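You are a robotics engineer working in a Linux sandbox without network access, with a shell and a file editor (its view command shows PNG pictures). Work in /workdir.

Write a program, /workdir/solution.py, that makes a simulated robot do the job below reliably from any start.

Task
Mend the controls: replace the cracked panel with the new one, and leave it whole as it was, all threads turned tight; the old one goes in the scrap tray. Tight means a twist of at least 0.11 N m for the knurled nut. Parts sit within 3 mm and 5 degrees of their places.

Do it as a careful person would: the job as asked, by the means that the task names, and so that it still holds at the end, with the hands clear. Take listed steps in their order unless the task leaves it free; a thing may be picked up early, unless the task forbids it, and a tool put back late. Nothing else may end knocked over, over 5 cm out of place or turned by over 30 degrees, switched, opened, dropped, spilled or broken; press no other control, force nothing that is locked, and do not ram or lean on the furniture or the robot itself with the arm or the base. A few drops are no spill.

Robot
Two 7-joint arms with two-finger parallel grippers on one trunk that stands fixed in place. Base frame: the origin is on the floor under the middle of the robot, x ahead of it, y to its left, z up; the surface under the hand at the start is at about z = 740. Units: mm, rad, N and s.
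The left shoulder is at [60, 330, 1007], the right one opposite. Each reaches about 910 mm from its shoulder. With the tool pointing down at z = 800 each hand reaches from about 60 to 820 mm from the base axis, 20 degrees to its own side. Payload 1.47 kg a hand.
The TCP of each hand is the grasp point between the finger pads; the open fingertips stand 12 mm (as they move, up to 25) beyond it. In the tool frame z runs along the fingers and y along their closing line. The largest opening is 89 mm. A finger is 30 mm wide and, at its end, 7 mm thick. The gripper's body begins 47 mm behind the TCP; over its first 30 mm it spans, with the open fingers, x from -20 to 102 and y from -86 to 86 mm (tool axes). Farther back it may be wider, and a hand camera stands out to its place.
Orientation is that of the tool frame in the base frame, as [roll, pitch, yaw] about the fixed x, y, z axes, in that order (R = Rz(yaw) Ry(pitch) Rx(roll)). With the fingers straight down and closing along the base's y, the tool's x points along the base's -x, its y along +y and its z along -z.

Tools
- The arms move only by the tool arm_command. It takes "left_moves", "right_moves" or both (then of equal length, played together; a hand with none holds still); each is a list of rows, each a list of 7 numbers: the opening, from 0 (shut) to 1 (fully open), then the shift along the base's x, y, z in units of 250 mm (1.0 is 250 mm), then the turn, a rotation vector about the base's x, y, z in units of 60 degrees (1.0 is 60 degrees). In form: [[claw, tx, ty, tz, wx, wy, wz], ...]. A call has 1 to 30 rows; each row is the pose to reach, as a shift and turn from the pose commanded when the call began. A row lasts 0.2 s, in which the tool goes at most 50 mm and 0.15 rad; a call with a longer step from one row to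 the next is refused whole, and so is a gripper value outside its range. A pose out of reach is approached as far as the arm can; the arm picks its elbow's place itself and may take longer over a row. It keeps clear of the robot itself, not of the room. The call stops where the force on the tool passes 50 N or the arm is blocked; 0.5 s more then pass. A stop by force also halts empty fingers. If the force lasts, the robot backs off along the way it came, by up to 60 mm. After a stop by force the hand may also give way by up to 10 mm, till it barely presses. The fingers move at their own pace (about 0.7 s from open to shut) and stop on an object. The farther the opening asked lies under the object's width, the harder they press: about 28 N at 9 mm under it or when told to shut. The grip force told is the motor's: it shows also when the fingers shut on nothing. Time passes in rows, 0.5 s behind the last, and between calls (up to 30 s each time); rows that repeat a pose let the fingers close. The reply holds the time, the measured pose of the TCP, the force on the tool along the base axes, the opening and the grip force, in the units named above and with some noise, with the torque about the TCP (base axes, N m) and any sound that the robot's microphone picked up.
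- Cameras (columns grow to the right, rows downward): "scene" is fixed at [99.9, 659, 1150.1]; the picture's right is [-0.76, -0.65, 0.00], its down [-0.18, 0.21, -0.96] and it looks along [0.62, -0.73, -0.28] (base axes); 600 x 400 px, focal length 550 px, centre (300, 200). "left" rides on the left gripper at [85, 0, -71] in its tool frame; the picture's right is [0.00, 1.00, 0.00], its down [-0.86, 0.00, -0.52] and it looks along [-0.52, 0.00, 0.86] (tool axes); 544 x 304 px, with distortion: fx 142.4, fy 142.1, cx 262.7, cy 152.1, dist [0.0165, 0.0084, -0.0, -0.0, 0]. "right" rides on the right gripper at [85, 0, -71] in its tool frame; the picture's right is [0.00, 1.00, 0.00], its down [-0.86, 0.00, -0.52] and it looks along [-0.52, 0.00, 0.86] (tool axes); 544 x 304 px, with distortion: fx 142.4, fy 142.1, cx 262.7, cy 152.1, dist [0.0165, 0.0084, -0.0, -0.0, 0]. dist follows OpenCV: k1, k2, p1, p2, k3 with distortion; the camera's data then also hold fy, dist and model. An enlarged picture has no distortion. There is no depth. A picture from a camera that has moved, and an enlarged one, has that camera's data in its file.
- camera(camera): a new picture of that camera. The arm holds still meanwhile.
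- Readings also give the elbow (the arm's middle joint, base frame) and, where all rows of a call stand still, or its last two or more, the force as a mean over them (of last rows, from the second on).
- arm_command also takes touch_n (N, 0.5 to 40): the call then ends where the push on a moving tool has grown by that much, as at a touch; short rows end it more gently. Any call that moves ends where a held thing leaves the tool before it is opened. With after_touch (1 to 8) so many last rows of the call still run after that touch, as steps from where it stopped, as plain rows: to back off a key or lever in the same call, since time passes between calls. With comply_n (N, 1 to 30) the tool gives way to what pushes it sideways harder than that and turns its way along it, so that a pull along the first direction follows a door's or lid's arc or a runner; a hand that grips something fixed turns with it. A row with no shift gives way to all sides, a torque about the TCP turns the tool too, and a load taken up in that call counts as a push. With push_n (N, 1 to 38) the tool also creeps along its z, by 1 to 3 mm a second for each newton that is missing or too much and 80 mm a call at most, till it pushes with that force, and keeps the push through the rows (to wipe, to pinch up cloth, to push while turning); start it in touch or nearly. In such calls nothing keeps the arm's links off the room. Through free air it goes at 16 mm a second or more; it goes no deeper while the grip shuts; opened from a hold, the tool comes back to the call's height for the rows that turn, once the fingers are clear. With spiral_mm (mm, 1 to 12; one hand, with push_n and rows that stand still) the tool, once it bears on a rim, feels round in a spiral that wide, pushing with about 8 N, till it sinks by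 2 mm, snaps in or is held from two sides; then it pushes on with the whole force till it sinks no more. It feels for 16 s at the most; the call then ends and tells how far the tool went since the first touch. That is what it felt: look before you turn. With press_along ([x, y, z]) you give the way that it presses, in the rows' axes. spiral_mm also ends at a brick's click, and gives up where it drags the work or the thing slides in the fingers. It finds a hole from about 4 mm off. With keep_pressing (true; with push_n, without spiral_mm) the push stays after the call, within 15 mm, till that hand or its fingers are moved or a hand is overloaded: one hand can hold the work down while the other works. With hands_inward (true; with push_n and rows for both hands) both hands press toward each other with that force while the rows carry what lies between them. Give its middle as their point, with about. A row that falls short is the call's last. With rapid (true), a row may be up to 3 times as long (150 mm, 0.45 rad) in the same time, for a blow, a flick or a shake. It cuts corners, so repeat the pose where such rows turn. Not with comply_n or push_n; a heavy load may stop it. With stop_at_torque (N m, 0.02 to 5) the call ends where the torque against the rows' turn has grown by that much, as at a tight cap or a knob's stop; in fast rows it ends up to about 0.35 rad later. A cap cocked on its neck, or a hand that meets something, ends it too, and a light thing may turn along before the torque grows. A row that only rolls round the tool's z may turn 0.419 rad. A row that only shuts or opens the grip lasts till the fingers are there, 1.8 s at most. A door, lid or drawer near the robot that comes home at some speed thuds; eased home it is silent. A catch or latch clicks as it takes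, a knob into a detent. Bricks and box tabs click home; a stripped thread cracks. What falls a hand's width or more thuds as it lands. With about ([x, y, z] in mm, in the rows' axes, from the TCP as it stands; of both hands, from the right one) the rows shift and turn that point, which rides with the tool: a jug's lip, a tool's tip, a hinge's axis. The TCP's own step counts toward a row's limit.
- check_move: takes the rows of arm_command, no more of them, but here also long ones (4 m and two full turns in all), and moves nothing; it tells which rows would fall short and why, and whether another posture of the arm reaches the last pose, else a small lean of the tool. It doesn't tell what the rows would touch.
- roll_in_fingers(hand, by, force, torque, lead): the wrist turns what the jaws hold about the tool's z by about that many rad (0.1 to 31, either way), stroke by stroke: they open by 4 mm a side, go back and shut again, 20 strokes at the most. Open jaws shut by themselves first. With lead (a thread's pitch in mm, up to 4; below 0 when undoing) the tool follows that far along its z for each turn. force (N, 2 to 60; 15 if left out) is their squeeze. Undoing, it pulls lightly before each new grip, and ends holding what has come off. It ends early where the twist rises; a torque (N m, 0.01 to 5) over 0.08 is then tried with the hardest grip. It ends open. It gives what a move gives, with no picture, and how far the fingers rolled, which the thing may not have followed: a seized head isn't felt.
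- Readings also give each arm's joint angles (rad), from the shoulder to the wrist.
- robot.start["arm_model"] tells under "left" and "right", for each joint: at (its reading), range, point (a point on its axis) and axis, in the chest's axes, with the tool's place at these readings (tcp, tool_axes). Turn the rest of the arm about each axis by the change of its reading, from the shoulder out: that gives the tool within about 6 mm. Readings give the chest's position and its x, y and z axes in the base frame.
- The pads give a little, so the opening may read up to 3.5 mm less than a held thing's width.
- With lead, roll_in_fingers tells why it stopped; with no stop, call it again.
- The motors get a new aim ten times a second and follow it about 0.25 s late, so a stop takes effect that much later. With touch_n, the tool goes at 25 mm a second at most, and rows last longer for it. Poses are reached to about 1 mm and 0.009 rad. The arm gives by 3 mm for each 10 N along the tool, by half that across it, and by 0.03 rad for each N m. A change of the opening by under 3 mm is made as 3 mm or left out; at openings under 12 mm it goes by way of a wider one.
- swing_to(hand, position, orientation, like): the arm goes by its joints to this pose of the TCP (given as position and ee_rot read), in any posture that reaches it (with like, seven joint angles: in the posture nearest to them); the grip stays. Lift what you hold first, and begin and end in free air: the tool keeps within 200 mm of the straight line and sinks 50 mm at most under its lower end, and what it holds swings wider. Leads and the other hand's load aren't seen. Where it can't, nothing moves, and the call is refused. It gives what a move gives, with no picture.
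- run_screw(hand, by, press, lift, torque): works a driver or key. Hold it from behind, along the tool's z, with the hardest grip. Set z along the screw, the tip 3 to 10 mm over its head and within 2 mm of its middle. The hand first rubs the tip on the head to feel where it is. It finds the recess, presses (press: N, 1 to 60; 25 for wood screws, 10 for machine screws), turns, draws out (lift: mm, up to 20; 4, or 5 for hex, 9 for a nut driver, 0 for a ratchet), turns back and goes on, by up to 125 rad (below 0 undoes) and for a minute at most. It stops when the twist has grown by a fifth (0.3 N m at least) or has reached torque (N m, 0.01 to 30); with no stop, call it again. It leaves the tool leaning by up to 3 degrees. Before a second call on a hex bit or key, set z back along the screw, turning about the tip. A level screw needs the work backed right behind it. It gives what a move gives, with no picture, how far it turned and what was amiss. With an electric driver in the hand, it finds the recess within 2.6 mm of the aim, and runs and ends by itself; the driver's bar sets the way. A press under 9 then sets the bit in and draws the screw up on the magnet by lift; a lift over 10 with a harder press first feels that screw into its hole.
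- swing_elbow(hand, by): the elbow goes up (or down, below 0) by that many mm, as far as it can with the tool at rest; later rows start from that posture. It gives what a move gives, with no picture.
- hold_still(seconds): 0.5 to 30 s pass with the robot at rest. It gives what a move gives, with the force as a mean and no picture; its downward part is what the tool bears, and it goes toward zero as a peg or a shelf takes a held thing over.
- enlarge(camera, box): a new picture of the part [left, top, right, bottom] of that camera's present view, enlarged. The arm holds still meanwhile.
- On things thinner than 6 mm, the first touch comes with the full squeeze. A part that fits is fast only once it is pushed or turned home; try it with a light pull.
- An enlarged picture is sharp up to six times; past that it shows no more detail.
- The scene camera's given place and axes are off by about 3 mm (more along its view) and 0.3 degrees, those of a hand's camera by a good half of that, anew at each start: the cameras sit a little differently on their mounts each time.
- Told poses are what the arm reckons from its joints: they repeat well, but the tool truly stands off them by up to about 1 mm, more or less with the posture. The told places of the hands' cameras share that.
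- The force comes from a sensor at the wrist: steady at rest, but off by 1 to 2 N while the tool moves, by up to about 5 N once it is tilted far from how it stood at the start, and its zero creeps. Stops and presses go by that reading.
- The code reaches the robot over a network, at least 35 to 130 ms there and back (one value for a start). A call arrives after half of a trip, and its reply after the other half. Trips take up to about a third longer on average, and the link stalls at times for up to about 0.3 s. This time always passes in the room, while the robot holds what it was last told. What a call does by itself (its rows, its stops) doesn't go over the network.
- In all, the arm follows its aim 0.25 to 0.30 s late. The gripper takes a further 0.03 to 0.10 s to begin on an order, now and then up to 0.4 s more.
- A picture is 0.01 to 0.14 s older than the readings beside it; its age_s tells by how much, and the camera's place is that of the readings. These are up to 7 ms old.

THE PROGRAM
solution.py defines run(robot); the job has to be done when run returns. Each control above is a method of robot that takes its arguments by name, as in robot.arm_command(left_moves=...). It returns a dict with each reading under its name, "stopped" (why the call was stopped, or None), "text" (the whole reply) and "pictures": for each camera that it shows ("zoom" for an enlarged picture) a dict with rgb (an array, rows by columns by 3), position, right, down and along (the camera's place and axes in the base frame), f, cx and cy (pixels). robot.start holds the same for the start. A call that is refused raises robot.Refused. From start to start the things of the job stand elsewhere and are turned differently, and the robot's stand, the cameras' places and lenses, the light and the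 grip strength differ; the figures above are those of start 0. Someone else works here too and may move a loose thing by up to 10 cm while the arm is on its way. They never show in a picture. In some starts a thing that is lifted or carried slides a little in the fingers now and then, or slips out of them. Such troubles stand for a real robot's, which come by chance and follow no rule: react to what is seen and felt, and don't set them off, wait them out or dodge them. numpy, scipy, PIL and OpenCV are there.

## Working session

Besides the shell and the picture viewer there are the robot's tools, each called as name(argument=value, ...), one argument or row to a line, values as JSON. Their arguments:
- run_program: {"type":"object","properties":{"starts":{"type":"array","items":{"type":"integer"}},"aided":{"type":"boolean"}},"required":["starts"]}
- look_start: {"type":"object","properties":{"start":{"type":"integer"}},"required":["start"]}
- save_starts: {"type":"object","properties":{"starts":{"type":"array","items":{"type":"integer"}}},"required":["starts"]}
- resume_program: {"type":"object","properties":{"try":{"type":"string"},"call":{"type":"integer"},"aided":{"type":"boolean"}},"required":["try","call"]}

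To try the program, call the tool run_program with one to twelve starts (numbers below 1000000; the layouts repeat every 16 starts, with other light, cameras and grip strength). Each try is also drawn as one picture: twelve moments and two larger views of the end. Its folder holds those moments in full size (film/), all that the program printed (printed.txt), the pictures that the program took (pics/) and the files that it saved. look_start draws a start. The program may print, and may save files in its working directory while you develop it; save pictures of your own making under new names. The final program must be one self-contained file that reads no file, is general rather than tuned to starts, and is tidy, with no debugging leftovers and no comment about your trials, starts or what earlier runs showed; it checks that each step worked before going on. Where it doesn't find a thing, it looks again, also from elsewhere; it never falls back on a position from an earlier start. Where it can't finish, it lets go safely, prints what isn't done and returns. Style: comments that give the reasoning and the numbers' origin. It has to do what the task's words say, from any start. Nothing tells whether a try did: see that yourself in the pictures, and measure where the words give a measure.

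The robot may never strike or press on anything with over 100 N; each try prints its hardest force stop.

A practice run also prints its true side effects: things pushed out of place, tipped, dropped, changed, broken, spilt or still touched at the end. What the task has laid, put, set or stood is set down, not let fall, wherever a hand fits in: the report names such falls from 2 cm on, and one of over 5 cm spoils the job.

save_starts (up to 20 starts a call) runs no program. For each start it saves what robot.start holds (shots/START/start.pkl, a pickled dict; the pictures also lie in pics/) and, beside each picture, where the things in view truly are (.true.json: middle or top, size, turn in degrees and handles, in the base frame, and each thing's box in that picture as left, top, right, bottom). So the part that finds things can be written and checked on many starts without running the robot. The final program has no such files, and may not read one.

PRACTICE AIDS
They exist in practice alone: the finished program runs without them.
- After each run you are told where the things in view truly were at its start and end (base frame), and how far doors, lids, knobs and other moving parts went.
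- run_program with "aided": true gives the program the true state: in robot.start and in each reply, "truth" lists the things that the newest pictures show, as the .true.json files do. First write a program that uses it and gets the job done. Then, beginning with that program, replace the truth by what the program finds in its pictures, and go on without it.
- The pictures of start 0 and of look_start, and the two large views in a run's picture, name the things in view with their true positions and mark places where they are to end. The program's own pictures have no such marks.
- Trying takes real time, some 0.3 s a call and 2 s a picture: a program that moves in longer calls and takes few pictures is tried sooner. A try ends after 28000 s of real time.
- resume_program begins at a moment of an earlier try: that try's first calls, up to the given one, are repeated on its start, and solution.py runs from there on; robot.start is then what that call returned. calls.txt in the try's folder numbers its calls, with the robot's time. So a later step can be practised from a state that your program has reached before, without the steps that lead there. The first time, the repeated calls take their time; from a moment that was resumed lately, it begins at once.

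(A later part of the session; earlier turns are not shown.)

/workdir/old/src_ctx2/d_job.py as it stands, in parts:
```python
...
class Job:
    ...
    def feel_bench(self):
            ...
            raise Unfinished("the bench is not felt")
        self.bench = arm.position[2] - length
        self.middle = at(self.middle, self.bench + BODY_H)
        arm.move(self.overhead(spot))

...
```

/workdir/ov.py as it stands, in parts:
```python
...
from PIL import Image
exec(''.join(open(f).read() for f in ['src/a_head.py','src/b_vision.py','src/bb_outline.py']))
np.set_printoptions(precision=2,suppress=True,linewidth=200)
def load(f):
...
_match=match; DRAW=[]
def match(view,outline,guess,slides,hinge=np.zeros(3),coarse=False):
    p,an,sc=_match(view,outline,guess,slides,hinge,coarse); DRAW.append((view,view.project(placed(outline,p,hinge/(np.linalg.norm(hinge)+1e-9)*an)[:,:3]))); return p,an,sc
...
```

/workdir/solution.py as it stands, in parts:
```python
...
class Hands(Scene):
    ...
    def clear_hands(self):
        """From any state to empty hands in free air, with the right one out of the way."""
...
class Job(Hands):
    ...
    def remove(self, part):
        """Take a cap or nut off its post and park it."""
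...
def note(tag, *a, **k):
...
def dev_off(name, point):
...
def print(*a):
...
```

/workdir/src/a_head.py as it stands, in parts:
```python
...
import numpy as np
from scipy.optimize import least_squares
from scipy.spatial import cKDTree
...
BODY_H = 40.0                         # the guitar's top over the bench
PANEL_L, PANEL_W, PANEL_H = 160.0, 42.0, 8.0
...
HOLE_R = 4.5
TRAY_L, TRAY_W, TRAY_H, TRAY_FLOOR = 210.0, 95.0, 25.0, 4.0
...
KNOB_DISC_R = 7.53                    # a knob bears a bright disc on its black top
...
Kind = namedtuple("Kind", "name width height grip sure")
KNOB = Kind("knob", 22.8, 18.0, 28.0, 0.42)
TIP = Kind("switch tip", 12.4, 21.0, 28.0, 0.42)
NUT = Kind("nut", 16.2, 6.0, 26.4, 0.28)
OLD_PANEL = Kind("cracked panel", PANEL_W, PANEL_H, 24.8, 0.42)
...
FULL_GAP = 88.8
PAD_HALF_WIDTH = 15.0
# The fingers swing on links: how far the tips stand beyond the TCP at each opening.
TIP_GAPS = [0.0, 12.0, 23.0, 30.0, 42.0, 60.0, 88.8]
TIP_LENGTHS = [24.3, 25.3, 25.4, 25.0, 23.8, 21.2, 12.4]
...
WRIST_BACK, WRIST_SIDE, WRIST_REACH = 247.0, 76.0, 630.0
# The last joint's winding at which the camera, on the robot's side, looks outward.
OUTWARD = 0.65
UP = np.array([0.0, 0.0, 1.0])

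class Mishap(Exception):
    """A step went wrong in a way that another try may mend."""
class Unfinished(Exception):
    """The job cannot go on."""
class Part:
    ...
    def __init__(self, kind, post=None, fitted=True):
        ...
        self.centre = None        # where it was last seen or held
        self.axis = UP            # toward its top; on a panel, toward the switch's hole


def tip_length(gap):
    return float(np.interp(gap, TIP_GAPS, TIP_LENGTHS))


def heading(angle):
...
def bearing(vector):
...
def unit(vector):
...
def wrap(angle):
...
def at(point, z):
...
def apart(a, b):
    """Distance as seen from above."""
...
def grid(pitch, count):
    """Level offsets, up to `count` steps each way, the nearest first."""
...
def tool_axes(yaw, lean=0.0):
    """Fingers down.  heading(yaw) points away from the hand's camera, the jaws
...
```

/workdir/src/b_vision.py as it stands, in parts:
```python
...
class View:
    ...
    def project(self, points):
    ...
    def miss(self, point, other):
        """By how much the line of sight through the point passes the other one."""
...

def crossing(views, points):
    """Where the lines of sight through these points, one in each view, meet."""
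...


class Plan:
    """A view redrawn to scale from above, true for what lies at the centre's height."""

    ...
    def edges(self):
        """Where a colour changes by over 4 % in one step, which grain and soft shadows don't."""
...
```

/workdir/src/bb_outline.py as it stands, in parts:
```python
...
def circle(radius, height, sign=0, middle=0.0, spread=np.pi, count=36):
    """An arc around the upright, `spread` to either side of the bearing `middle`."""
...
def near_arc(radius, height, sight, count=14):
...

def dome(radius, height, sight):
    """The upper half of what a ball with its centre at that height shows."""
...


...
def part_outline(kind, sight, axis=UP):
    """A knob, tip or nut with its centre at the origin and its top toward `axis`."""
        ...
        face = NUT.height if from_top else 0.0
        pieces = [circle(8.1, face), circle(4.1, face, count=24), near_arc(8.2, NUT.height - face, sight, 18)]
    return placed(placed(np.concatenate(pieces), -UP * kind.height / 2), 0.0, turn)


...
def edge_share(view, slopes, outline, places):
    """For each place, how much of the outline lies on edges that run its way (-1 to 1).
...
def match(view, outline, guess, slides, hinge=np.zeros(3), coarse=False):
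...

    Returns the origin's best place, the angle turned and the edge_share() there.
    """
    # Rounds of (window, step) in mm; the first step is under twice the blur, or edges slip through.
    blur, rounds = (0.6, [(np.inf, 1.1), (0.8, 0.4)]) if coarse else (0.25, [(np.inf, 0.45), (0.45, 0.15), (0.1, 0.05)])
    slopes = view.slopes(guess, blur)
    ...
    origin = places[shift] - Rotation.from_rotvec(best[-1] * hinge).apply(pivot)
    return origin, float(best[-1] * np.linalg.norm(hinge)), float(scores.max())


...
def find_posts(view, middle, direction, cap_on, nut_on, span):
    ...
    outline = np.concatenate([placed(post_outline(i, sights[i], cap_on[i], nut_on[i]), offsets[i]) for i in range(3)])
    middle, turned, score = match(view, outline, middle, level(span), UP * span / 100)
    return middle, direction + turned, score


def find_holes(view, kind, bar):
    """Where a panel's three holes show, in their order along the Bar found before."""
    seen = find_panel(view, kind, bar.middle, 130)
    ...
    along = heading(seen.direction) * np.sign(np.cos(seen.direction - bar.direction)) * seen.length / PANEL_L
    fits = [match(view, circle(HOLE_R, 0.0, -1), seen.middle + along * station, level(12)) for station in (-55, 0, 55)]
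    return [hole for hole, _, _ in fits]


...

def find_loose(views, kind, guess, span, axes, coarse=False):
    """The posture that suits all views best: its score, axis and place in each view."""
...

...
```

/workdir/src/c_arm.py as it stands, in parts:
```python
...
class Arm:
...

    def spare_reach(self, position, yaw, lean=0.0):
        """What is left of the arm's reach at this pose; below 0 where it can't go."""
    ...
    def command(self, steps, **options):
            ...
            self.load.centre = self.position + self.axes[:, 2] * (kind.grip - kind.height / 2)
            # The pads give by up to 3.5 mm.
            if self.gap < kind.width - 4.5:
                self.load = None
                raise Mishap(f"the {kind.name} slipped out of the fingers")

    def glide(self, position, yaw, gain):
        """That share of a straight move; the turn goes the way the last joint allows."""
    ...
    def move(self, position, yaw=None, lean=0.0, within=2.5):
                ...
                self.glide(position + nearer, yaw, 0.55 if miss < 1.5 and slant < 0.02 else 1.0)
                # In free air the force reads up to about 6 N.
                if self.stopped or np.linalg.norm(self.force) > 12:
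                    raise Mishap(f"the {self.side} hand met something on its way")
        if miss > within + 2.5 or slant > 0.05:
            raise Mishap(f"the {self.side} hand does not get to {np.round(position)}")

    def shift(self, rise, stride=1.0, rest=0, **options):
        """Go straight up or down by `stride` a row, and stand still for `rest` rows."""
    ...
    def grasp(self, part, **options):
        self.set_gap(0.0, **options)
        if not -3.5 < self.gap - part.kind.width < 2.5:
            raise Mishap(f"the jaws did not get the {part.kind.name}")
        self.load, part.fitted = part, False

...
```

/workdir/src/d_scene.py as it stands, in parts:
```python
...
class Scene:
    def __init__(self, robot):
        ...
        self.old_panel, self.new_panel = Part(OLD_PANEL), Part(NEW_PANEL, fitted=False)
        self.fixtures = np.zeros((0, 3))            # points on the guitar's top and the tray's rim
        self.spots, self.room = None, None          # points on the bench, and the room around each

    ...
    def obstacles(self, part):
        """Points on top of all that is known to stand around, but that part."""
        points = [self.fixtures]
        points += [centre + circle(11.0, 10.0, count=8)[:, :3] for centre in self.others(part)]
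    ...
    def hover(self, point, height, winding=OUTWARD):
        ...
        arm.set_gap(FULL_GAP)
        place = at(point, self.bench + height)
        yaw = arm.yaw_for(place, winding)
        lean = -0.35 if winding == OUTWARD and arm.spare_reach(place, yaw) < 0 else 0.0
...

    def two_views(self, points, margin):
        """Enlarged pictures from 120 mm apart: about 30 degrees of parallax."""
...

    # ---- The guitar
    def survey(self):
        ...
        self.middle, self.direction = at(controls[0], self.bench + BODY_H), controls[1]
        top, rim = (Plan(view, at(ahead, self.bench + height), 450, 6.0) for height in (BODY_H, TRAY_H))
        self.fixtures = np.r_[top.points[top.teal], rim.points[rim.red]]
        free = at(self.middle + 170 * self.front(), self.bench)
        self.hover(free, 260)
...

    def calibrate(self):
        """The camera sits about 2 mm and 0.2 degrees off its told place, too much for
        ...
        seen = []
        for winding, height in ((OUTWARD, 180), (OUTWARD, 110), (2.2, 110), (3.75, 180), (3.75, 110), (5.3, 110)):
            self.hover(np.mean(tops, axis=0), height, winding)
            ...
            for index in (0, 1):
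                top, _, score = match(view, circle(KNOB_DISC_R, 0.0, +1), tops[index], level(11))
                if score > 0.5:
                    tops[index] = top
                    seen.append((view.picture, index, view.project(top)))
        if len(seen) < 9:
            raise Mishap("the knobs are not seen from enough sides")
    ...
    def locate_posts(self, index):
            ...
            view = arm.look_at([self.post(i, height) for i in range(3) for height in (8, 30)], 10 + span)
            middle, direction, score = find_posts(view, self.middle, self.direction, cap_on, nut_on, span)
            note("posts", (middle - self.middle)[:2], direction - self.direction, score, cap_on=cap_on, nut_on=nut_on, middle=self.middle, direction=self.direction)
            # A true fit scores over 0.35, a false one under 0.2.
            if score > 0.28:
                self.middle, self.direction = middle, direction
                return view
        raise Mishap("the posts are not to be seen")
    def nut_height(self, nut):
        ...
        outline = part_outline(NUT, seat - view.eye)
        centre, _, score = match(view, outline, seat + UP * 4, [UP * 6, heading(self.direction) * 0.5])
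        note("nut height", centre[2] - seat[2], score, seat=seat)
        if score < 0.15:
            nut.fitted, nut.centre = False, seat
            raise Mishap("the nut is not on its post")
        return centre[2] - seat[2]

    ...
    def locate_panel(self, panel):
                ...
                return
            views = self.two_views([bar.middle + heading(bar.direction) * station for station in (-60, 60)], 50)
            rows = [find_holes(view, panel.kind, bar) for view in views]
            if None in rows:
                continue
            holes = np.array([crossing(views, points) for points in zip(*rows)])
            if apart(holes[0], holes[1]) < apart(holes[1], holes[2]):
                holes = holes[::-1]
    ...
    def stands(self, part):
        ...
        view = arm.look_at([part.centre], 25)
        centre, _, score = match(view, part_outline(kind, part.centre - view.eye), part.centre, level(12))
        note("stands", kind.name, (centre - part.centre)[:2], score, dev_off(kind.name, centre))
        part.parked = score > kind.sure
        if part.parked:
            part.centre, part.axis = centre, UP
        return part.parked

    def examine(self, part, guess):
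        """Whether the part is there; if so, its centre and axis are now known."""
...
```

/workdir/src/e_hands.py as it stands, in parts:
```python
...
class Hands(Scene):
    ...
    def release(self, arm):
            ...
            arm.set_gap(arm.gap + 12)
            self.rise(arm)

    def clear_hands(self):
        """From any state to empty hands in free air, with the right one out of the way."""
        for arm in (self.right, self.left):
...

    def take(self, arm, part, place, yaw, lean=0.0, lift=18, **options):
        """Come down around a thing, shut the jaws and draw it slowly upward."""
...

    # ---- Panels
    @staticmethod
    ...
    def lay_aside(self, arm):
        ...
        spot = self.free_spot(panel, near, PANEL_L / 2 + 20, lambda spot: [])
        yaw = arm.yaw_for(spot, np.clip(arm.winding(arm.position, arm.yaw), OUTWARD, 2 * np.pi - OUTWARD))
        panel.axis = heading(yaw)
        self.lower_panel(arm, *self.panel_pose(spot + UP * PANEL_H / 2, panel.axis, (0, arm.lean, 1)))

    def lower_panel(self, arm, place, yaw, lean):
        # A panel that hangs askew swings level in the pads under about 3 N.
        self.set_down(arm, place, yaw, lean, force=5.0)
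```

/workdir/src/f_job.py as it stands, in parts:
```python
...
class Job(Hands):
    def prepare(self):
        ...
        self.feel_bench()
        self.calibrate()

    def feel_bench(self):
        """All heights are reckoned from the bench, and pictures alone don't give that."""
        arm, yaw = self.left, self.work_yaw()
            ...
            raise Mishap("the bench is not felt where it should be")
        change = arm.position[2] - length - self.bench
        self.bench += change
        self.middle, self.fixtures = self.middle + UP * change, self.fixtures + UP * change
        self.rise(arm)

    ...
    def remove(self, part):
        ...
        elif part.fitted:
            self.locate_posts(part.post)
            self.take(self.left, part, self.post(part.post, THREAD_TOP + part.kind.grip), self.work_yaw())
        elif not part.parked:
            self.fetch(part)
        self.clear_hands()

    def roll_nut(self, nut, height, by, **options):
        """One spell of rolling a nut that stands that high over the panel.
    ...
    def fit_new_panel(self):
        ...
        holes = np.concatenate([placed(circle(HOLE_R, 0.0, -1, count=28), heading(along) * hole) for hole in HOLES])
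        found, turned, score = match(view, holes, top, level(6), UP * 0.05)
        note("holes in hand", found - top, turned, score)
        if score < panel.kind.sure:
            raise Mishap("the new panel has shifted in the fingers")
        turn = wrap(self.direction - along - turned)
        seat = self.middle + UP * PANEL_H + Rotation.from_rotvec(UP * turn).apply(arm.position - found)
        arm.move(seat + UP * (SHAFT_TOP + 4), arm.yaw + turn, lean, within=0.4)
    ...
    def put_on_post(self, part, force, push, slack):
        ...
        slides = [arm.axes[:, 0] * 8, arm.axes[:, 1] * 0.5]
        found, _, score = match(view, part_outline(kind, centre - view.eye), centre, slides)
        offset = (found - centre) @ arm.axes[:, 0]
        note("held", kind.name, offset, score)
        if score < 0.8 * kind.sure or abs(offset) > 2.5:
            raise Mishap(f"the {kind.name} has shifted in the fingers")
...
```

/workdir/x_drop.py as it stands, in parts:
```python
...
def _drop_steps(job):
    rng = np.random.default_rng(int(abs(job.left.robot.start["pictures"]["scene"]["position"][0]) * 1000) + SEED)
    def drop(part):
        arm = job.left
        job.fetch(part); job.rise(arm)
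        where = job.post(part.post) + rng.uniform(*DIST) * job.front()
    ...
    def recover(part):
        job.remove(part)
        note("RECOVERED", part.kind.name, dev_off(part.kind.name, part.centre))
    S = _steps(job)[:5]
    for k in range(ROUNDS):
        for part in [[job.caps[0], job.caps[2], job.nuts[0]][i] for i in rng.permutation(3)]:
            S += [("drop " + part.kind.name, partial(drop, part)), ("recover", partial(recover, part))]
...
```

View /workdir/tmp/a.png

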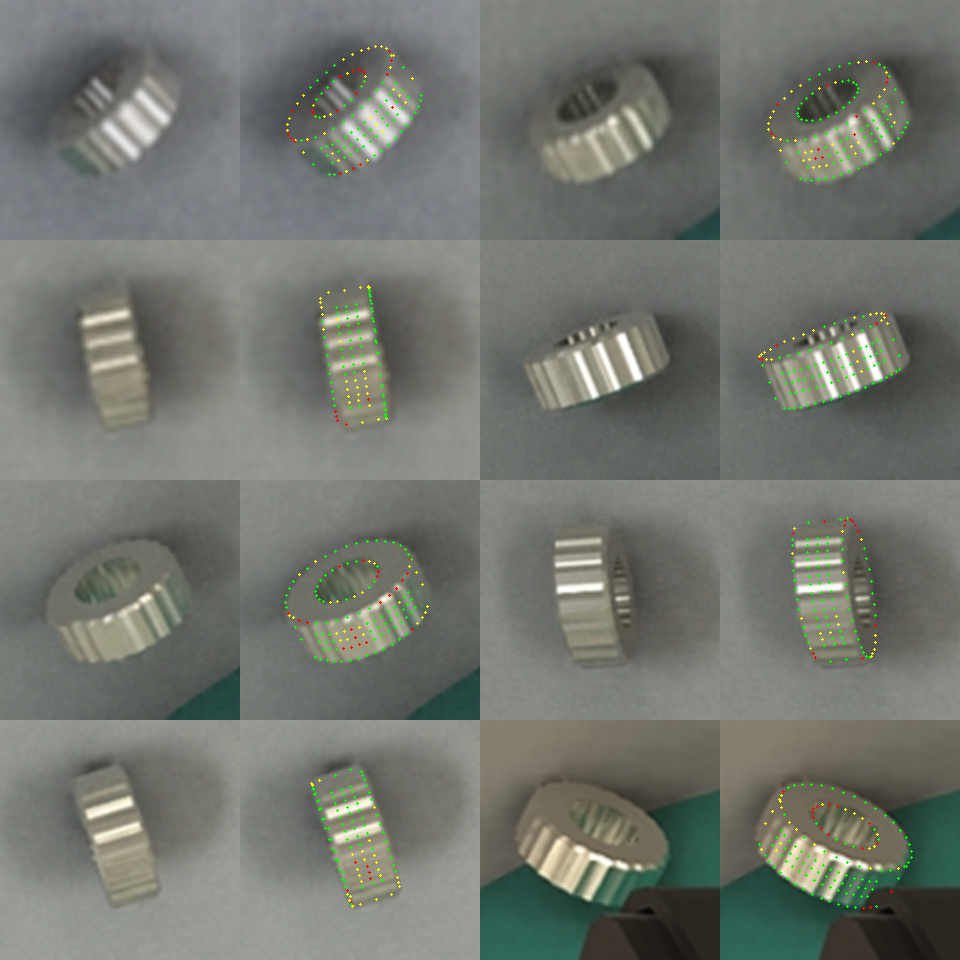

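```bash
cd /workdir && cat > ed.py <<'E'
def sub(f,a,b,n=1):
    f='src/'+f; s=open(f).read(); assert s.count(a)>=1,(f,a); assert n==0 or s.count(a)==n,(f,a,s.count(a)); open(f,'w').write(s.replace(a,b))
def between(f,a,b,new):
    """replace from the start of a up to the start of b (or the end)"""
    f='src/'+f; s=open(f).read(); assert s.count(a)==1,(f,a,s.count(a)); i=s.index(a); j=s.index(b,i+1) if b else len(s); open(f,'w').write(s[:i]+new+s[j:])
E
python - <<'E'
from ed import *
# ---- head
sub('a_head.py','from scipy.optimize','from scipy.ndimage import binary_fill_holes\nfrom scipy.optimize')
sub('a_head.py','''# The last joint's winding at which the camera, on the robot's side, looks outward.
OUTWARD = 0.65
''','''CAMERA_SIDE = 85.0
# The last joint's windings at which the camera looks away from the robot, and toward it.
OUTWARD, INWARD = 0.65, 3.75
''')
sub('a_head.py','''toward the switch's hole
''','''toward the switch's hole
        self.failed_grips = []    # places and yaws tried since it was last held

    def upright(self):
        return abs(self.axis[2]) > 0.5
''')
sub('a_head.py','def upright(self):\n        return abs(self.axis[2]) > 0.5','def lying(self):\n        return abs(self.axis[2]) < 0.5')
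# ---- outlines
sub('bb_outline.py','def dome(','''def knurls(radius, heights, sight):
    """The close upright lines on the near side of a knurled cylinder."""
    arcs = np.concatenate([circle(radius, height, 0, bearing(-sight), 0.9, 15) for height in heights])
    return np.c_[arcs[:, :3], np.tile(UP, (len(arcs), 1)), arcs[:, 3:6], arcs[:, 9]]


def dome(''')
sub('bb_outline.py','''        pieces = [circle(8.1, face), circle(4.1, face, count=24), near_arc(8.2, NUT.height - face, sight, 18)]
''','''        # On its edge it is as grey as the bench, and shows its knurls rather than its bore.
        marks = circle(4.1, face, count=24) if axis[2] > 0.5 else knurls(8.1, (1.8, 3.0, 4.2), sight)
        pieces = [circle(8.1, face), marks, near_arc(8.2, NUT.height - face, sight, 18)]
''')
sub('bb_outline.py','(0.6, [(np.inf, 1.1), (0.8, 0.4)])','(0.5, [(np.inf, 0.9), (0.6, 0.3)])')
between('bb_outline.py','def find_loose(',None,'''Fit = namedtuple("Fit", "place turned score view")


def find_loose(views, kind, guess, slides, axes, coarse=False):
    """The axis that suits all views best, and its Fit in each of them, the best first."""
    found = [(axis, [Fit(*match(view, part_outline(kind, guess - view.eye, axis), guess, slides, coarse=coarse), view)
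                     for view in views]) for axis in axes]
    axis, fits = max(found, key=lambda posture: sum(fit.score for fit in posture[1]))
    return axis, sorted(fits, key=lambda fit: -fit.score)


def sightings(view, kind, cells):
    """A Fit of what is most like the part in each cell of 24 mm that has edges in it."""
    found = []
    for cell in cells:
        if Plan(view, cell, 14, 1.0).edges().sum() > 20:
            _, (rough,) = find_loose([view], kind, cell, level(12), postures(kind), coarse=True)
            if rough.score > 0.4 * kind.sure:
                found += find_loose([view], kind, rough.place, level(1), postures(kind, 48))[1]
    return sorted(found, key=lambda fit: -fit.score)
''')
# ---- arm
sub('c_arm.py','''            # The pads give by up to 3.5 mm.
            if self.gap < kind.width - 4.5:
''','''            if "left the tool" in self.stopped or self.gap < 2.0:
''')
sub('c_arm.py','''        if not -3.5 < self.gap - part.kind.width < 2.5:
            raise Mishap(f"the jaws did not get the {part.kind.name}")
''','''        # It may be held across or lengthwise, and the pads give by up to 3.5 mm.
        sizes = part.kind.width, part.kind.height
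        if not min(sizes) - 3.5 < self.gap < np.hypot(*sizes) + 2.0:
            raise Mishap(f"the jaws did not get the {part.kind.name}")
''')
sub('c_arm.py','''    def spare_reach(''','''    def easy_yaw(self, position, yaw):
        """The nearest yaw that keeps the last joint off its stops."""
        return self.yaw_for(position, np.clip(self.winding(position, yaw), 0.4, 2 * np.pi - 0.4))

    def spare_reach(''')
# ---- scene
sub('d_scene.py','''        self.fixtures = np.zeros((0, 3))            # points on the guitar's top and the tray's rim
''','''        self.body = self.rim = np.zeros((0, 3))     # points on the guitar's top, and on the tray
''')
sub('d_scene.py','points = [self.fixtures]','points = [self.body, self.rim]')
sub('d_scene.py','''        place = at(point, self.bench + height)
''','''        place = np.array([max(point[0], 220.0), point[1], self.bench + height])    # clear of the trunk
''')
between('d_scene.py','    def two_views(','    # ---- The guitar','''    def three_views(self, points, margin):
        """Enlarged pictures from three sides, each about 35 degrees off the upright."""
        middle = np.mean(points, axis=0)
        yaw = self.left.yaw_for(middle, OUTWARD)
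        views = []
        for turn in np.radians([-60, 0, 60]):
            self.hover(middle + CAMERA_SIDE * heading(yaw) - 150 * heading(yaw + turn), 150)
            views.append(self.left.look_at(points, margin))
        return views

''')
sub('d_scene.py','''        top, rim = (Plan(view, at(ahead, self.bench + height), 450, 6.0) for height in (BODY_H, TRAY_H))
        self.fixtures = np.r_[top.points[top.teal], rim.points[rim.red]]
''','')
sub('d_scene.py','''    def calibrate(self):''','''    def map_fixtures(self):
        """With the camera over the guitar its walls are hidden, so the teal patch is its
        true outline.  What is not teal within that stands about a panel's height on it."""
        self.hover(self.middle, 240, INWARD)
        view = self.left.look()
        top, rim = (Plan(view, at(self.middle, self.bench + height), 400, 4.0) for height in (BODY_H, TRAY_H))
        self.body = (top.points + UP * PANEL_H * ~top.teal[..., None])[binary_fill_holes(top.teal)]
        self.rim = rim.points[rim.red]
        note("mapped", len(self.body), len(self.rim))

    def calibrate(self):''')
sub('d_scene.py','(3.75, 180), (3.75, 110)','(INWARD, 180), (INWARD, 110)')
sub('d_scene.py','''            views = self.two_views([bar.middle + heading(bar.direction) * station for station in (-60, 60)], 50)
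            rows = [find_holes(view, panel.kind, bar) for view in views]
            if None in rows:
                continue
            holes = np.array([crossing(views, points) for points in zip(*rows)])
''','''            views = self.three_views([bar.middle + heading(bar.direction) * station for station in (-60, 60)], 50)
            rows = [row for row in (find_holes(view, panel.kind, bar) for view in views) if row]
            if len(rows) < 2:
                continue
            holes = np.array([crossing(sorted(fits, key=lambda fit: -fit.score)[:2]) for fits in zip(*rows)])
''')
between('d_scene.py','    def examine(',None,'''    def examine(self, part, sighting):
        """Whether the part lies on that line of sight; if so, its centre and axis are now
        known.  Of three views the worst is left out: something may stand in the way."""
        kind, guess = part.kind, sighting.place
        sight = unit(guess - sighting.view.eye)
        views = self.three_views([guess - 15 * sight, guess + 15 * sight], 25)
        _, fits = find_loose(views, kind, guess, [22 * sight, *level(1.5)], postures(kind), coarse=True)
        axis, fits = find_loose(views, kind, crossing(fits[:2]), level(1.5), postures(kind, 72))
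        centre, score = crossing(fits[:2]), (fits[0].score + fits[1].score) / 2
        note("examine", kind.name, guess, centre, axis, score, dev_off(kind.name, centre), [fit.score for fit in fits], sighting.score, sight=sight)
        if score < kind.sure or min(np.linalg.norm(centre - other) for other in self.others(part)) < 9:
            return False
        part.centre, part.axis = centre, axis
        return True

    def grounds(self, point, reach):
        """How high over the bench a part lies within that reach: on it, on the guitar, or either."""
        distances = cKDTree(self.body[:, :2]).query((point + np.array(grid(reach, 1)))[:, :2])[0]
        return {BODY_H + 12 if distance < 3 else 8 for distance in distances}

    def search(self, part):
        """Look for a part that has fallen or was moved, tile by tile in ever wider rings
        around its last place, and then once more from the opposite side."""
        self.map_fixtures()
        for winding in (OUTWARD, INWARD):
            ruled_out = self.others(part)
            for tile in (at(part.centre + offset, self.bench) for offset in grid(96, 3)):
                # The leaflet stands behind the guitar, and the trunk at the origin.
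                if (self.middle - tile) @ self.front() > 130 or tile[0] < 220:
                    continue
                cells = [tile + [x, y, 0] for x in (-36, -12, 12, 36) for y in (-36, -12, 12, 36)]
                cells = [cell + UP * height for cell in cells for height in self.grounds(cell, 12)]
                self.hover(tile, 170, winding)
                view = self.left.look_at(cells, 26)
                found = sightings(view, part.kind, cells)
                note("tile", part.kind.name, tile[:2], [(round(f.score, 2), f.place.round()) for f in found[:3]], len(found), tile=tile)
                for fit in found:
                    if (fit.score > 0.75 * part.kind.sure and round(fit.place[2] - self.bench) in self.grounds(fit.place, 6)
                            and all(view.miss(fit.place, other) > 8 for other in ruled_out)):
                        if self.examine(part, fit):
                            return
                        ruled_out.append(fit.place)
        raise Unfinished(f"the {part.kind.name} is not to be found")
''')
# Fit as the result of match()
sub('bb_outline.py','''Fit = namedtuple("Fit", "place turned score view")


''','')
sub('bb_outline.py','def match(','''Fit = namedtuple("Fit", "place turned score view")


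def match(''')
sub('bb_outline.py','''    Returns the origin's best place, the angle turned and the edge_share() there.''','''    The Fit holds the origin's best place, the angle turned and the edge_share() there.''')
sub('bb_outline.py','''    return origin, float(best[-1] * np.linalg.norm(hinge)), float(scores.max())
''','''    return Fit(origin, float(best[-1] * np.linalg.norm(hinge)), float(scores.max()), view)


def crossing(fits):
    """Where the lines of sight through these fits meet."""
    sights = [unit(fit.place - fit.view.eye) for fit in fits]
    across = [np.eye(3) - np.outer(sight, sight) for sight in sights]
    return np.linalg.solve(sum(across), sum(matrix @ fit.view.eye for matrix, fit in zip(across, fits)))
''')
between('b_vision.py','def crossing(','class Plan','')
sub('bb_outline.py','''    middle, turned, score = match(view, outline, middle, level(span), UP * span / 100)
    return middle, direction + turned, score
''','''    return match(view, outline, middle, level(span), UP * span / 100)
''')
sub('bb_outline.py','''    """Where a panel's three holes show, in their order along the Bar found before."""''','''    """A Fit for each of a panel's three holes, in their order along the Bar found before."""''')
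sub('bb_outline.py','''    fits = [match(view, circle(HOLE_R, 0.0, -1), seen.middle + along * station, level(12)) for station in (-55, 0, 55)]
    return [hole for hole, _, _ in fits]
''','''    return [match(view, circle(HOLE_R, 0.0, -1), seen.middle + along * station, level(12)) for station in (-55, 0, 55)]
''')
sub('bb_outline.py','''[Fit(*match(view, part_outline(kind, guess - view.eye, axis), guess, slides, coarse=coarse), view)
''','''[match(view, part_outline(kind, guess - view.eye, axis), guess, slides, coarse=coarse)
''')
sub('d_scene.py','''                top, _, score = match(view, circle(KNOB_DISC_R, 0.0, +1), tops[index], level(11))
                if score > 0.5:
                    tops[index] = top
                    seen.append((view.picture, index, view.project(top)))
''','''                disc = match(view, circle(KNOB_DISC_R, 0.0, +1), tops[index], level(11))
                if disc.score > 0.5:
                    tops[index] = disc.place
                    seen.append((view.picture, index, view.project(disc.place)))
''')
sub('d_scene.py','''            middle, direction, score = find_posts(view, self.middle, self.direction, cap_on, nut_on, span)
            note("posts", (middle - self.middle)[:2], direction - self.direction, score,''','''            fit = find_posts(view, self.middle, self.direction, cap_on, nut_on, span)
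            note("posts", (fit.place - self.middle)[:2], fit.turned, fit.score,''')
sub('d_scene.py','''            if score > 0.28:
                self.middle, self.direction = middle, direction
''','''            if fit.score > 0.28:
                self.middle, self.direction = fit.place, self.direction + fit.turned
''')
sub('d_scene.py','''        centre, _, score = match(view, outline, seat + UP * 4, [UP * 6, heading(self.direction) * 0.5])
        note("nut height", centre[2] - seat[2], score, seat=seat)
        if score < 0.15:''','''        fit = match(view, outline, seat + UP * 4, [UP * 6, heading(self.direction) * 0.5])
        note("nut height", fit.place[2] - seat[2], fit.score, seat=seat)
        if fit.score < 0.15:''')
sub('d_scene.py','return centre[2] - seat[2]','return fit.place[2] - seat[2]')
sub('d_scene.py','''        centre, _, score = match(view, part_outline(kind, part.centre - view.eye), part.centre, level(12))
        note("stands", kind.name, (centre - part.centre)[:2], score, dev_off(kind.name, centre))
        part.parked = score > kind.sure
        if part.parked:
            part.centre, part.axis = centre, UP
''','''        fit = match(view, part_outline(kind, part.centre - view.eye), part.centre, level(13))
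        note("stands", kind.name, (fit.place - part.centre)[:2], fit.score, dev_off(kind.name, fit.place))
        part.parked = fit.score > kind.sure
        if part.parked:
            part.centre, part.axis = fit.place, UP
''')
sub('f_job.py','''        found, turned, score = match(view, holes, top, level(6), UP * 0.05)
        note("holes in hand", found - top, turned, score)
        if score < panel.kind.sure:''','''        fit = match(view, holes, top, level(6), UP * 0.05)
        note("holes in hand", fit.place - top, fit.turned, fit.score)
        if fit.score < panel.kind.sure:''')
sub('f_job.py','along - turned)','along - fit.turned)')
sub('f_job.py','apply(arm.position - found)','apply(arm.position - fit.place)')
sub('f_job.py','''        found, _, score = match(view, part_outline(kind, centre - view.eye), centre, slides)
        offset = (found - centre) @ arm.axes[:, 0]
        note("held", kind.name, offset, score)
        if score < 0.8''','''        fit = match(view, part_outline(kind, centre - view.eye), centre, slides)
        offset = (fit.place - centre) @ arm.axes[:, 0]
        note("held", kind.name, offset, fit.score)
        if fit.score < 0.8''')
sub('f_job.py','''        self.calibrate()
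''','''        self.calibrate()
        self.map_fixtures()
        self.locate_panel(self.new_panel)
''')
sub('f_job.py','''        change = arm.position[2] - length - self.bench
        self.bench += change
        self.middle, self.fixtures = self.middle + UP * change, self.fixtures + UP * change
''','''        self.bench = arm.position[2] - length
        self.middle = at(self.middle, self.bench + BODY_H)
''')
sub('f_job.py','''        self.fetch(part)
        self.rise(arm)
        self.locate_posts(part.post)
''','''        self.locate_posts(part.post)
        self.fetch(part)
        self.carry(self.post(part.post))
''')
# ---- hands
between('e_hands.py','    def take(','    # ---- Panels','''    def take(self, arm, part, place, yaw, lean=0.0, width=None, lift=18, **options):
        """Come down around a thing, shut the jaws and draw it slowly upward."""
        part.parked = False
        arm.move(self.overhead(place), yaw, lean if abs(lean) < 0.3 else 0.0, within=1.5)
        arm.set_gap((width or part.kind.width) + JAW_ROOM)
        arm.move(self.overhead(place), yaw, lean, within=1.5)
        if arm.feel_down(place[2] + 8, 5.0, 5.0) or arm.feel_down(place[2] + 1, 4.0, 2.0):
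            raise Mishap(f"the fingers met something on their way to the {part.kind.name}")
        arm.move(place, within=0.5)
        arm.grasp(part, **options)
        arm.shift(lift, 2.0, **options)

    def set_down(self, arm, z, force=2.0):
        """Lower the load to where the TCP is due at that height, and let go once it bears."""
        # It may have slid in the fingers, so the touch can come early or late.
        if arm.feel_down(z + 12, 6.0, 5.0) or not arm.feel_down(z - 8, force):
            raise Mishap(f"the {arm.load.kind.name} does not come to rest where it should")
        note("set down", arm.load.kind.name, arm.position[2] - z)
        self.release(arm)

    # ---- Small parts
    def carry(self, place):
        """Bring the held part over a place, keeping low: if it slips, it won't bounce far."""
        arm = self.left
        obstacles = self.obstacles(arm.load)
        way = np.linspace(arm.position, place, min(int(apart(arm.position, place) / 10) + 2, 30))
        # The part's foot goes 5 mm over all that is within the pads' 30 mm, and slopes down
        # from there; a part that has strayed unseen is 25 mm high at the most.
        beyond = np.maximum(np.linalg.norm(way[:, None, :2] - obstacles[:, :2], axis=2) - 30, 0.0)
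        way[:, 2] = np.maximum((obstacles[:, 2] - 1.5 * beyond).max(1), self.bench + 25) + 5 + KNOB.grip
        arm.move(way[0])
        arm.move(way[0], self.work_yaw())
        arm.follow(way)

    def park(self, part):
        """Stand the held part on the bench in front of its post."""
        yaw, grip = self.work_yaw(), UP * part.kind.grip
        spot = self.free_spot(part, self.post(part.post) + 135 * self.front(), 52, lambda spot: [(spot + grip, yaw)])
        self.carry(spot)
        self.set_down(self.left, (spot + grip)[2])
        part.centre = at(part.centre, self.bench + part.kind.height / 2)
        if not self.stands(part):
            raise Mishap(f"the {part.kind.name} does not stand where it was put")

    def pick(self, part):
        """Take a loose part from above as it lies, by the plainest grip that leaves the
        fingers room and has not failed before."""
        arm, kind = self.left, part.kind
        height = NUT.grip - kind.width / 2 if part.lying() else kind.grip - kind.height / 2
        obstacles = self.obstacles(part)
        grips = []
        for turn in np.radians(np.arange(-180, 180, 15)):
            yaw = turn + (bearing(part.axis) if part.lying() else self.work_yaw())
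            askew = turn * part.lying()
            width = kind.width * abs(np.cos(askew)) + kind.height * abs(np.sin(askew))
            # Next to a wall, the part goes between the pads' edges instead of their middles.
            for offset in (0, 6, -6, 11, -11):
                place = part.centre + UP * height + heading(yaw) * offset
                if arm.spare_reach(place, yaw) > 0:
                    failed = sum(apart(place, other) < 4 and abs(np.sin(yaw - tried)) < 0.2 for other, tried in part.failed_grips)
                    cost = (100 * failed + 10 * self.crowding(obstacles, width + JAW_ROOM, place, yaw) + abs(offset) / 2
                            + 4 * abs(np.sin(askew)) + 4 * abs(np.sin(2 * askew)) + abs(wrap(yaw - self.work_yaw())))
                    grips.append((cost, place, yaw, width))
        if not grips:
            raise Unfinished(f"the {kind.name} lies out of reach")
        cost, place, yaw, width = min(grips, key=lambda grip: grip[0])
        note("pick", kind.name, cost, (place - part.centre)[:2], np.degrees(wrap(yaw)), width)
        part.failed_grips.append((place, yaw))
        self.take(arm, part, place, yaw, width=width)
        part.failed_grips = []

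    def turn_over(self, part):
        """Bring a fallen part one step nearer to standing.

        The hand takes it leaning 58 degrees toward its top and lets it go leaning 32
        the other way, as far as the camera clears the bench.  That needs room and a
        top that points sideways, so the part is first laid down that way.
        """
        arm, kind, centre = self.left, part.kind, part.centre
        side = self.direction + np.pi * (np.sin(self.direction) < 0)
        taking, leaving = np.radians(58), np.radians(-32)
        height = kind.width / 2 if part.lying() else kind.height / 2

        def pose(spot, yaw, lean):
            """A pad's corner is 1 mm over the bench, and the part's centre 2.5 mm inside its end."""
            tips = 1.0 + PAD_HALF_WIDTH * np.sin(abs(lean))
            along = (height - 1.0 - PAD_HALF_WIDTH * np.sin(taking) - 2.5 * np.cos(taking)) / np.sin(taking)
            axes = tool_axes(yaw, lean)
            return at(spot - along * axes[:, 0] + 2.5 * axes[:, 2], self.bench + tips) - 25.4 * axes[:, 2], yaw, lean

        spot = self.free_spot(part, self.middle + 170 * self.front(), 60,
                              lambda spot: [pose(spot, side, taking), pose(spot, side, leaving),
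                                            (spot + UP * kind.grip, side + np.pi)])
        yaw = bearing(part.axis) if part.lying() else side
        if kind is NUT and np.cos(yaw - side) < 0:
            yaw += np.pi
        if apart(centre, spot) > 30 or abs(wrap(yaw - side)) > 0.45:
            self.pick(part)
            yaw = arm.easy_yaw(spot, arm.yaw + side - yaw) if part.lying() else self.work_yaw()
            self.carry(spot)
            arm.move(arm.position, yaw)
            self.set_down(arm, self.bench + NUT.grip)
        else:
            self.take(arm, part, *pose(centre, yaw, taking))
            place, _, _ = pose(centre, yaw, leaving)
            arm.move(place + UP * 25, yaw, leaving)
            self.set_down(arm, place[2])
            arm.move(self.overhead(centre), yaw)
            part.centre = centre

    def fetch(self, part):
        """Take up a loose part, wherever and however it has come to lie."""
        # A knob on its head needs three calls of turn_over; the rest is for parts that roll.
        for _ in range(8):
            if not (part.parked and self.stands(part)):
                self.search(part)
            if part.axis[2] > 0.5:
                self.pick(part)
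                return
            self.turn_over(part)
        raise Mishap(f"the {part.kind.name} does not stay upright")

''')
sub('a_head.py','PAD_HALF_WIDTH = 15.0\n','PAD_HALF_WIDTH = 15.0\nJAW_ROOM = 11.0                       # by how much the jaws open wider than what they take\n')
sub('e_hands.py','''        yaw = arm.yaw_for(spot, np.clip(arm.winding(arm.position, arm.yaw), OUTWARD, 2 * np.pi - OUTWARD))
        panel.axis = heading(yaw)
''','''        panel.axis = heading(arm.easy_yaw(spot, arm.yaw))
''')
sub('e_hands.py','''        # A panel that hangs askew swings level in the pads under about 3 N.
        self.set_down(arm, place, yaw, lean, force=5.0)''','''        self.rise(arm)
        arm.move(self.overhead(place), yaw, lean)
        # A panel that hangs askew swings level in the pads under about 3 N.
        self.set_down(arm, place[2], force=5.0)''')
sub('c_arm.py','''                # In free air the force reads up to about 6 N.
                if self.stopped or np.linalg.norm(self.force) > 12:
                    raise Mishap(f"the {self.side} hand met something on its way")
''','''                self.expect_free()
''')
sub('c_arm.py','''    def glide(''','''    def expect_free(self):
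        # In free air the force reads up to about 6 N.
        if self.stopped or np.linalg.norm(self.force) > 12:
            raise Mishap(f"the {self.side} hand met something on its way")

    def glide(''')
sub('c_arm.py','''    def shift(self, rise''','''    def follow(self, way):
        """Go through free air along close points."""
        self.command([(point - self.position, np.zeros(3)) for point in way])
        self.expect_free()
        self.move(way[-1])

    def shift(self, rise''')
sub('a_head.py','NUT = Kind("nut", 16.2, 6.0, 26.4, 0.28)','NUT = Kind("nut", 16.2, 6.0, 26.4, 0.32)')
sub('a_head.py','28.0, 0.42)','28.0, 0.48)',2)
E
sed -i 's/^def match(view,outline,guess,slides,hinge=np.zeros(3),coarse=False):/def match(view,outline,guess,slides,hinge=np.zeros(3),coarse=False):/; s/    p,an,sc=_match(view,outline,guess,slides,hinge,coarse); \(.*\); return p,an,sc/    f=_match(view,outline,guess,slides,hinge,coarse); p,an,sc,_=f; \1; return f/' ov.py; grep -n "_match" ov.py; python build.py dev extra=x_drop.py; python -m pyflakes solution.py 2>/dev/null | head
```

```text
19:_match=match; DRAW=[]
21:    f=_match(view,outline,guess,slides,hinge,coarse); p,an,sc,_=f; DRAW.append((view,view.project(placed(outline,p,hinge/(np.linalg.norm(hinge)+1e-9)*an)[:,:3]))); return f
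1484 lines
```

```bash
cd /workdir && cat > chk.py <<'E'
import ast,builtins,sys,collections
src=open('solution.py').read(); t=ast.parse(src)
defined=set(dir(builtins))
for n in ast.walk(t):
    if isinstance(n,(ast.FunctionDef,ast.ClassDef)): defined.add(n.name)
    elif isinstance(n,ast.Name) and isinstance(n.ctx,ast.Store): defined.add(n.id)
    elif isinstance(n,ast.arg): defined.add(n.arg)
    elif isinstance(n,ast.alias): defined.add((n.asname or n.name).split('.')[0])
    elif isinstance(n,ast.ExceptHandler) and n.name: defined.add(n.name)
loads=collections.Counter(n.id for n in ast.walk(t) if isinstance(n,ast.Name) and isinstance(n.ctx,ast.Load))
attrs=collections.Counter(n.attr for n in ast.walk(t) if isinstance(n,ast.Attribute))
print('undefined',sorted(set(loads)-defined))
print('unused top',[n for n in defined-set(dir(builtins)) if n not in loads and n not in attrs and not n.startswith('_')])
meth={n.name for n in ast.walk(t) if isinstance(n,ast.FunctionDef)}|{n.attr for n in ast.walk(t) if isinstance(n,ast.Attribute) and isinstance(n.ctx,ast.Store)}
print('unknown attrs',sorted({n.attr for n in ast.walk(t) if isinstance(n,ast.Attribute) and isinstance(n.value,ast.Name) and n.value.id in('self','arm','job','part') and n.attr not in meth}))
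for f in ast.walk(t):
    if isinstance(f,ast.FunctionDef):
        st={n.id for n in ast.walk(f) if isinstance(n,ast.Name) and isinstance(n.ctx,ast.Store)}|{a.arg for a in f.args.args}
        ld={n.id for n in ast.walk(f) if isinstance(n,ast.Name) and isinstance(n.ctx,ast.Load)}
        u=st-ld-{'_','self'}
        if u: print('unused in',f.name,u)
print('long lines',[i+1 for i,l in enumerate(src.split('\n')) if len(l)>120][:30])
E
python build.py final && python chk.py
python - <<'E'
s=open('x_drop.py').read()
s=s.replace('''    def drop(part):
        arm = job.left
''','''    lost = []
    def drop(part):
        if part in lost: return
        arm = job.left
''').replace('''        job.remove(part)
        note("RECOVERED", part.kind.name, dev_off(part.kind.name, part.centre))
''','''        if part in lost: return
        for k in range(6):
            try:
                job.clear_hands(); job.remove(part)
                note("RECOVERED", part.kind.name, dev_off(part.kind.name, part.centre)); return
            except Mishap as m: print(str(m))
            except Unfinished as m: print(str(m)); break
        job.clear_hands(); job.left.look(); lost.append(part); note("LOST", part.kind.name, dev_off(part.kind.name, part.centre))
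''').replace("[job.caps[0], job.caps[2], job.nuts[0]][i] for i in rng.permutation(3)","[job.caps[0], job.caps[2], job.nuts[0], job.nuts[0]][i] for i in rng.permutation(4)")
open('x_drop.py','w').write(s)
E
python build.py dev extra=x_drop.py
```

```text
1350 lines
undefined []
unused top ['run']
unknown attrs []
long lines [822, 893, 989]
1492 lines
```

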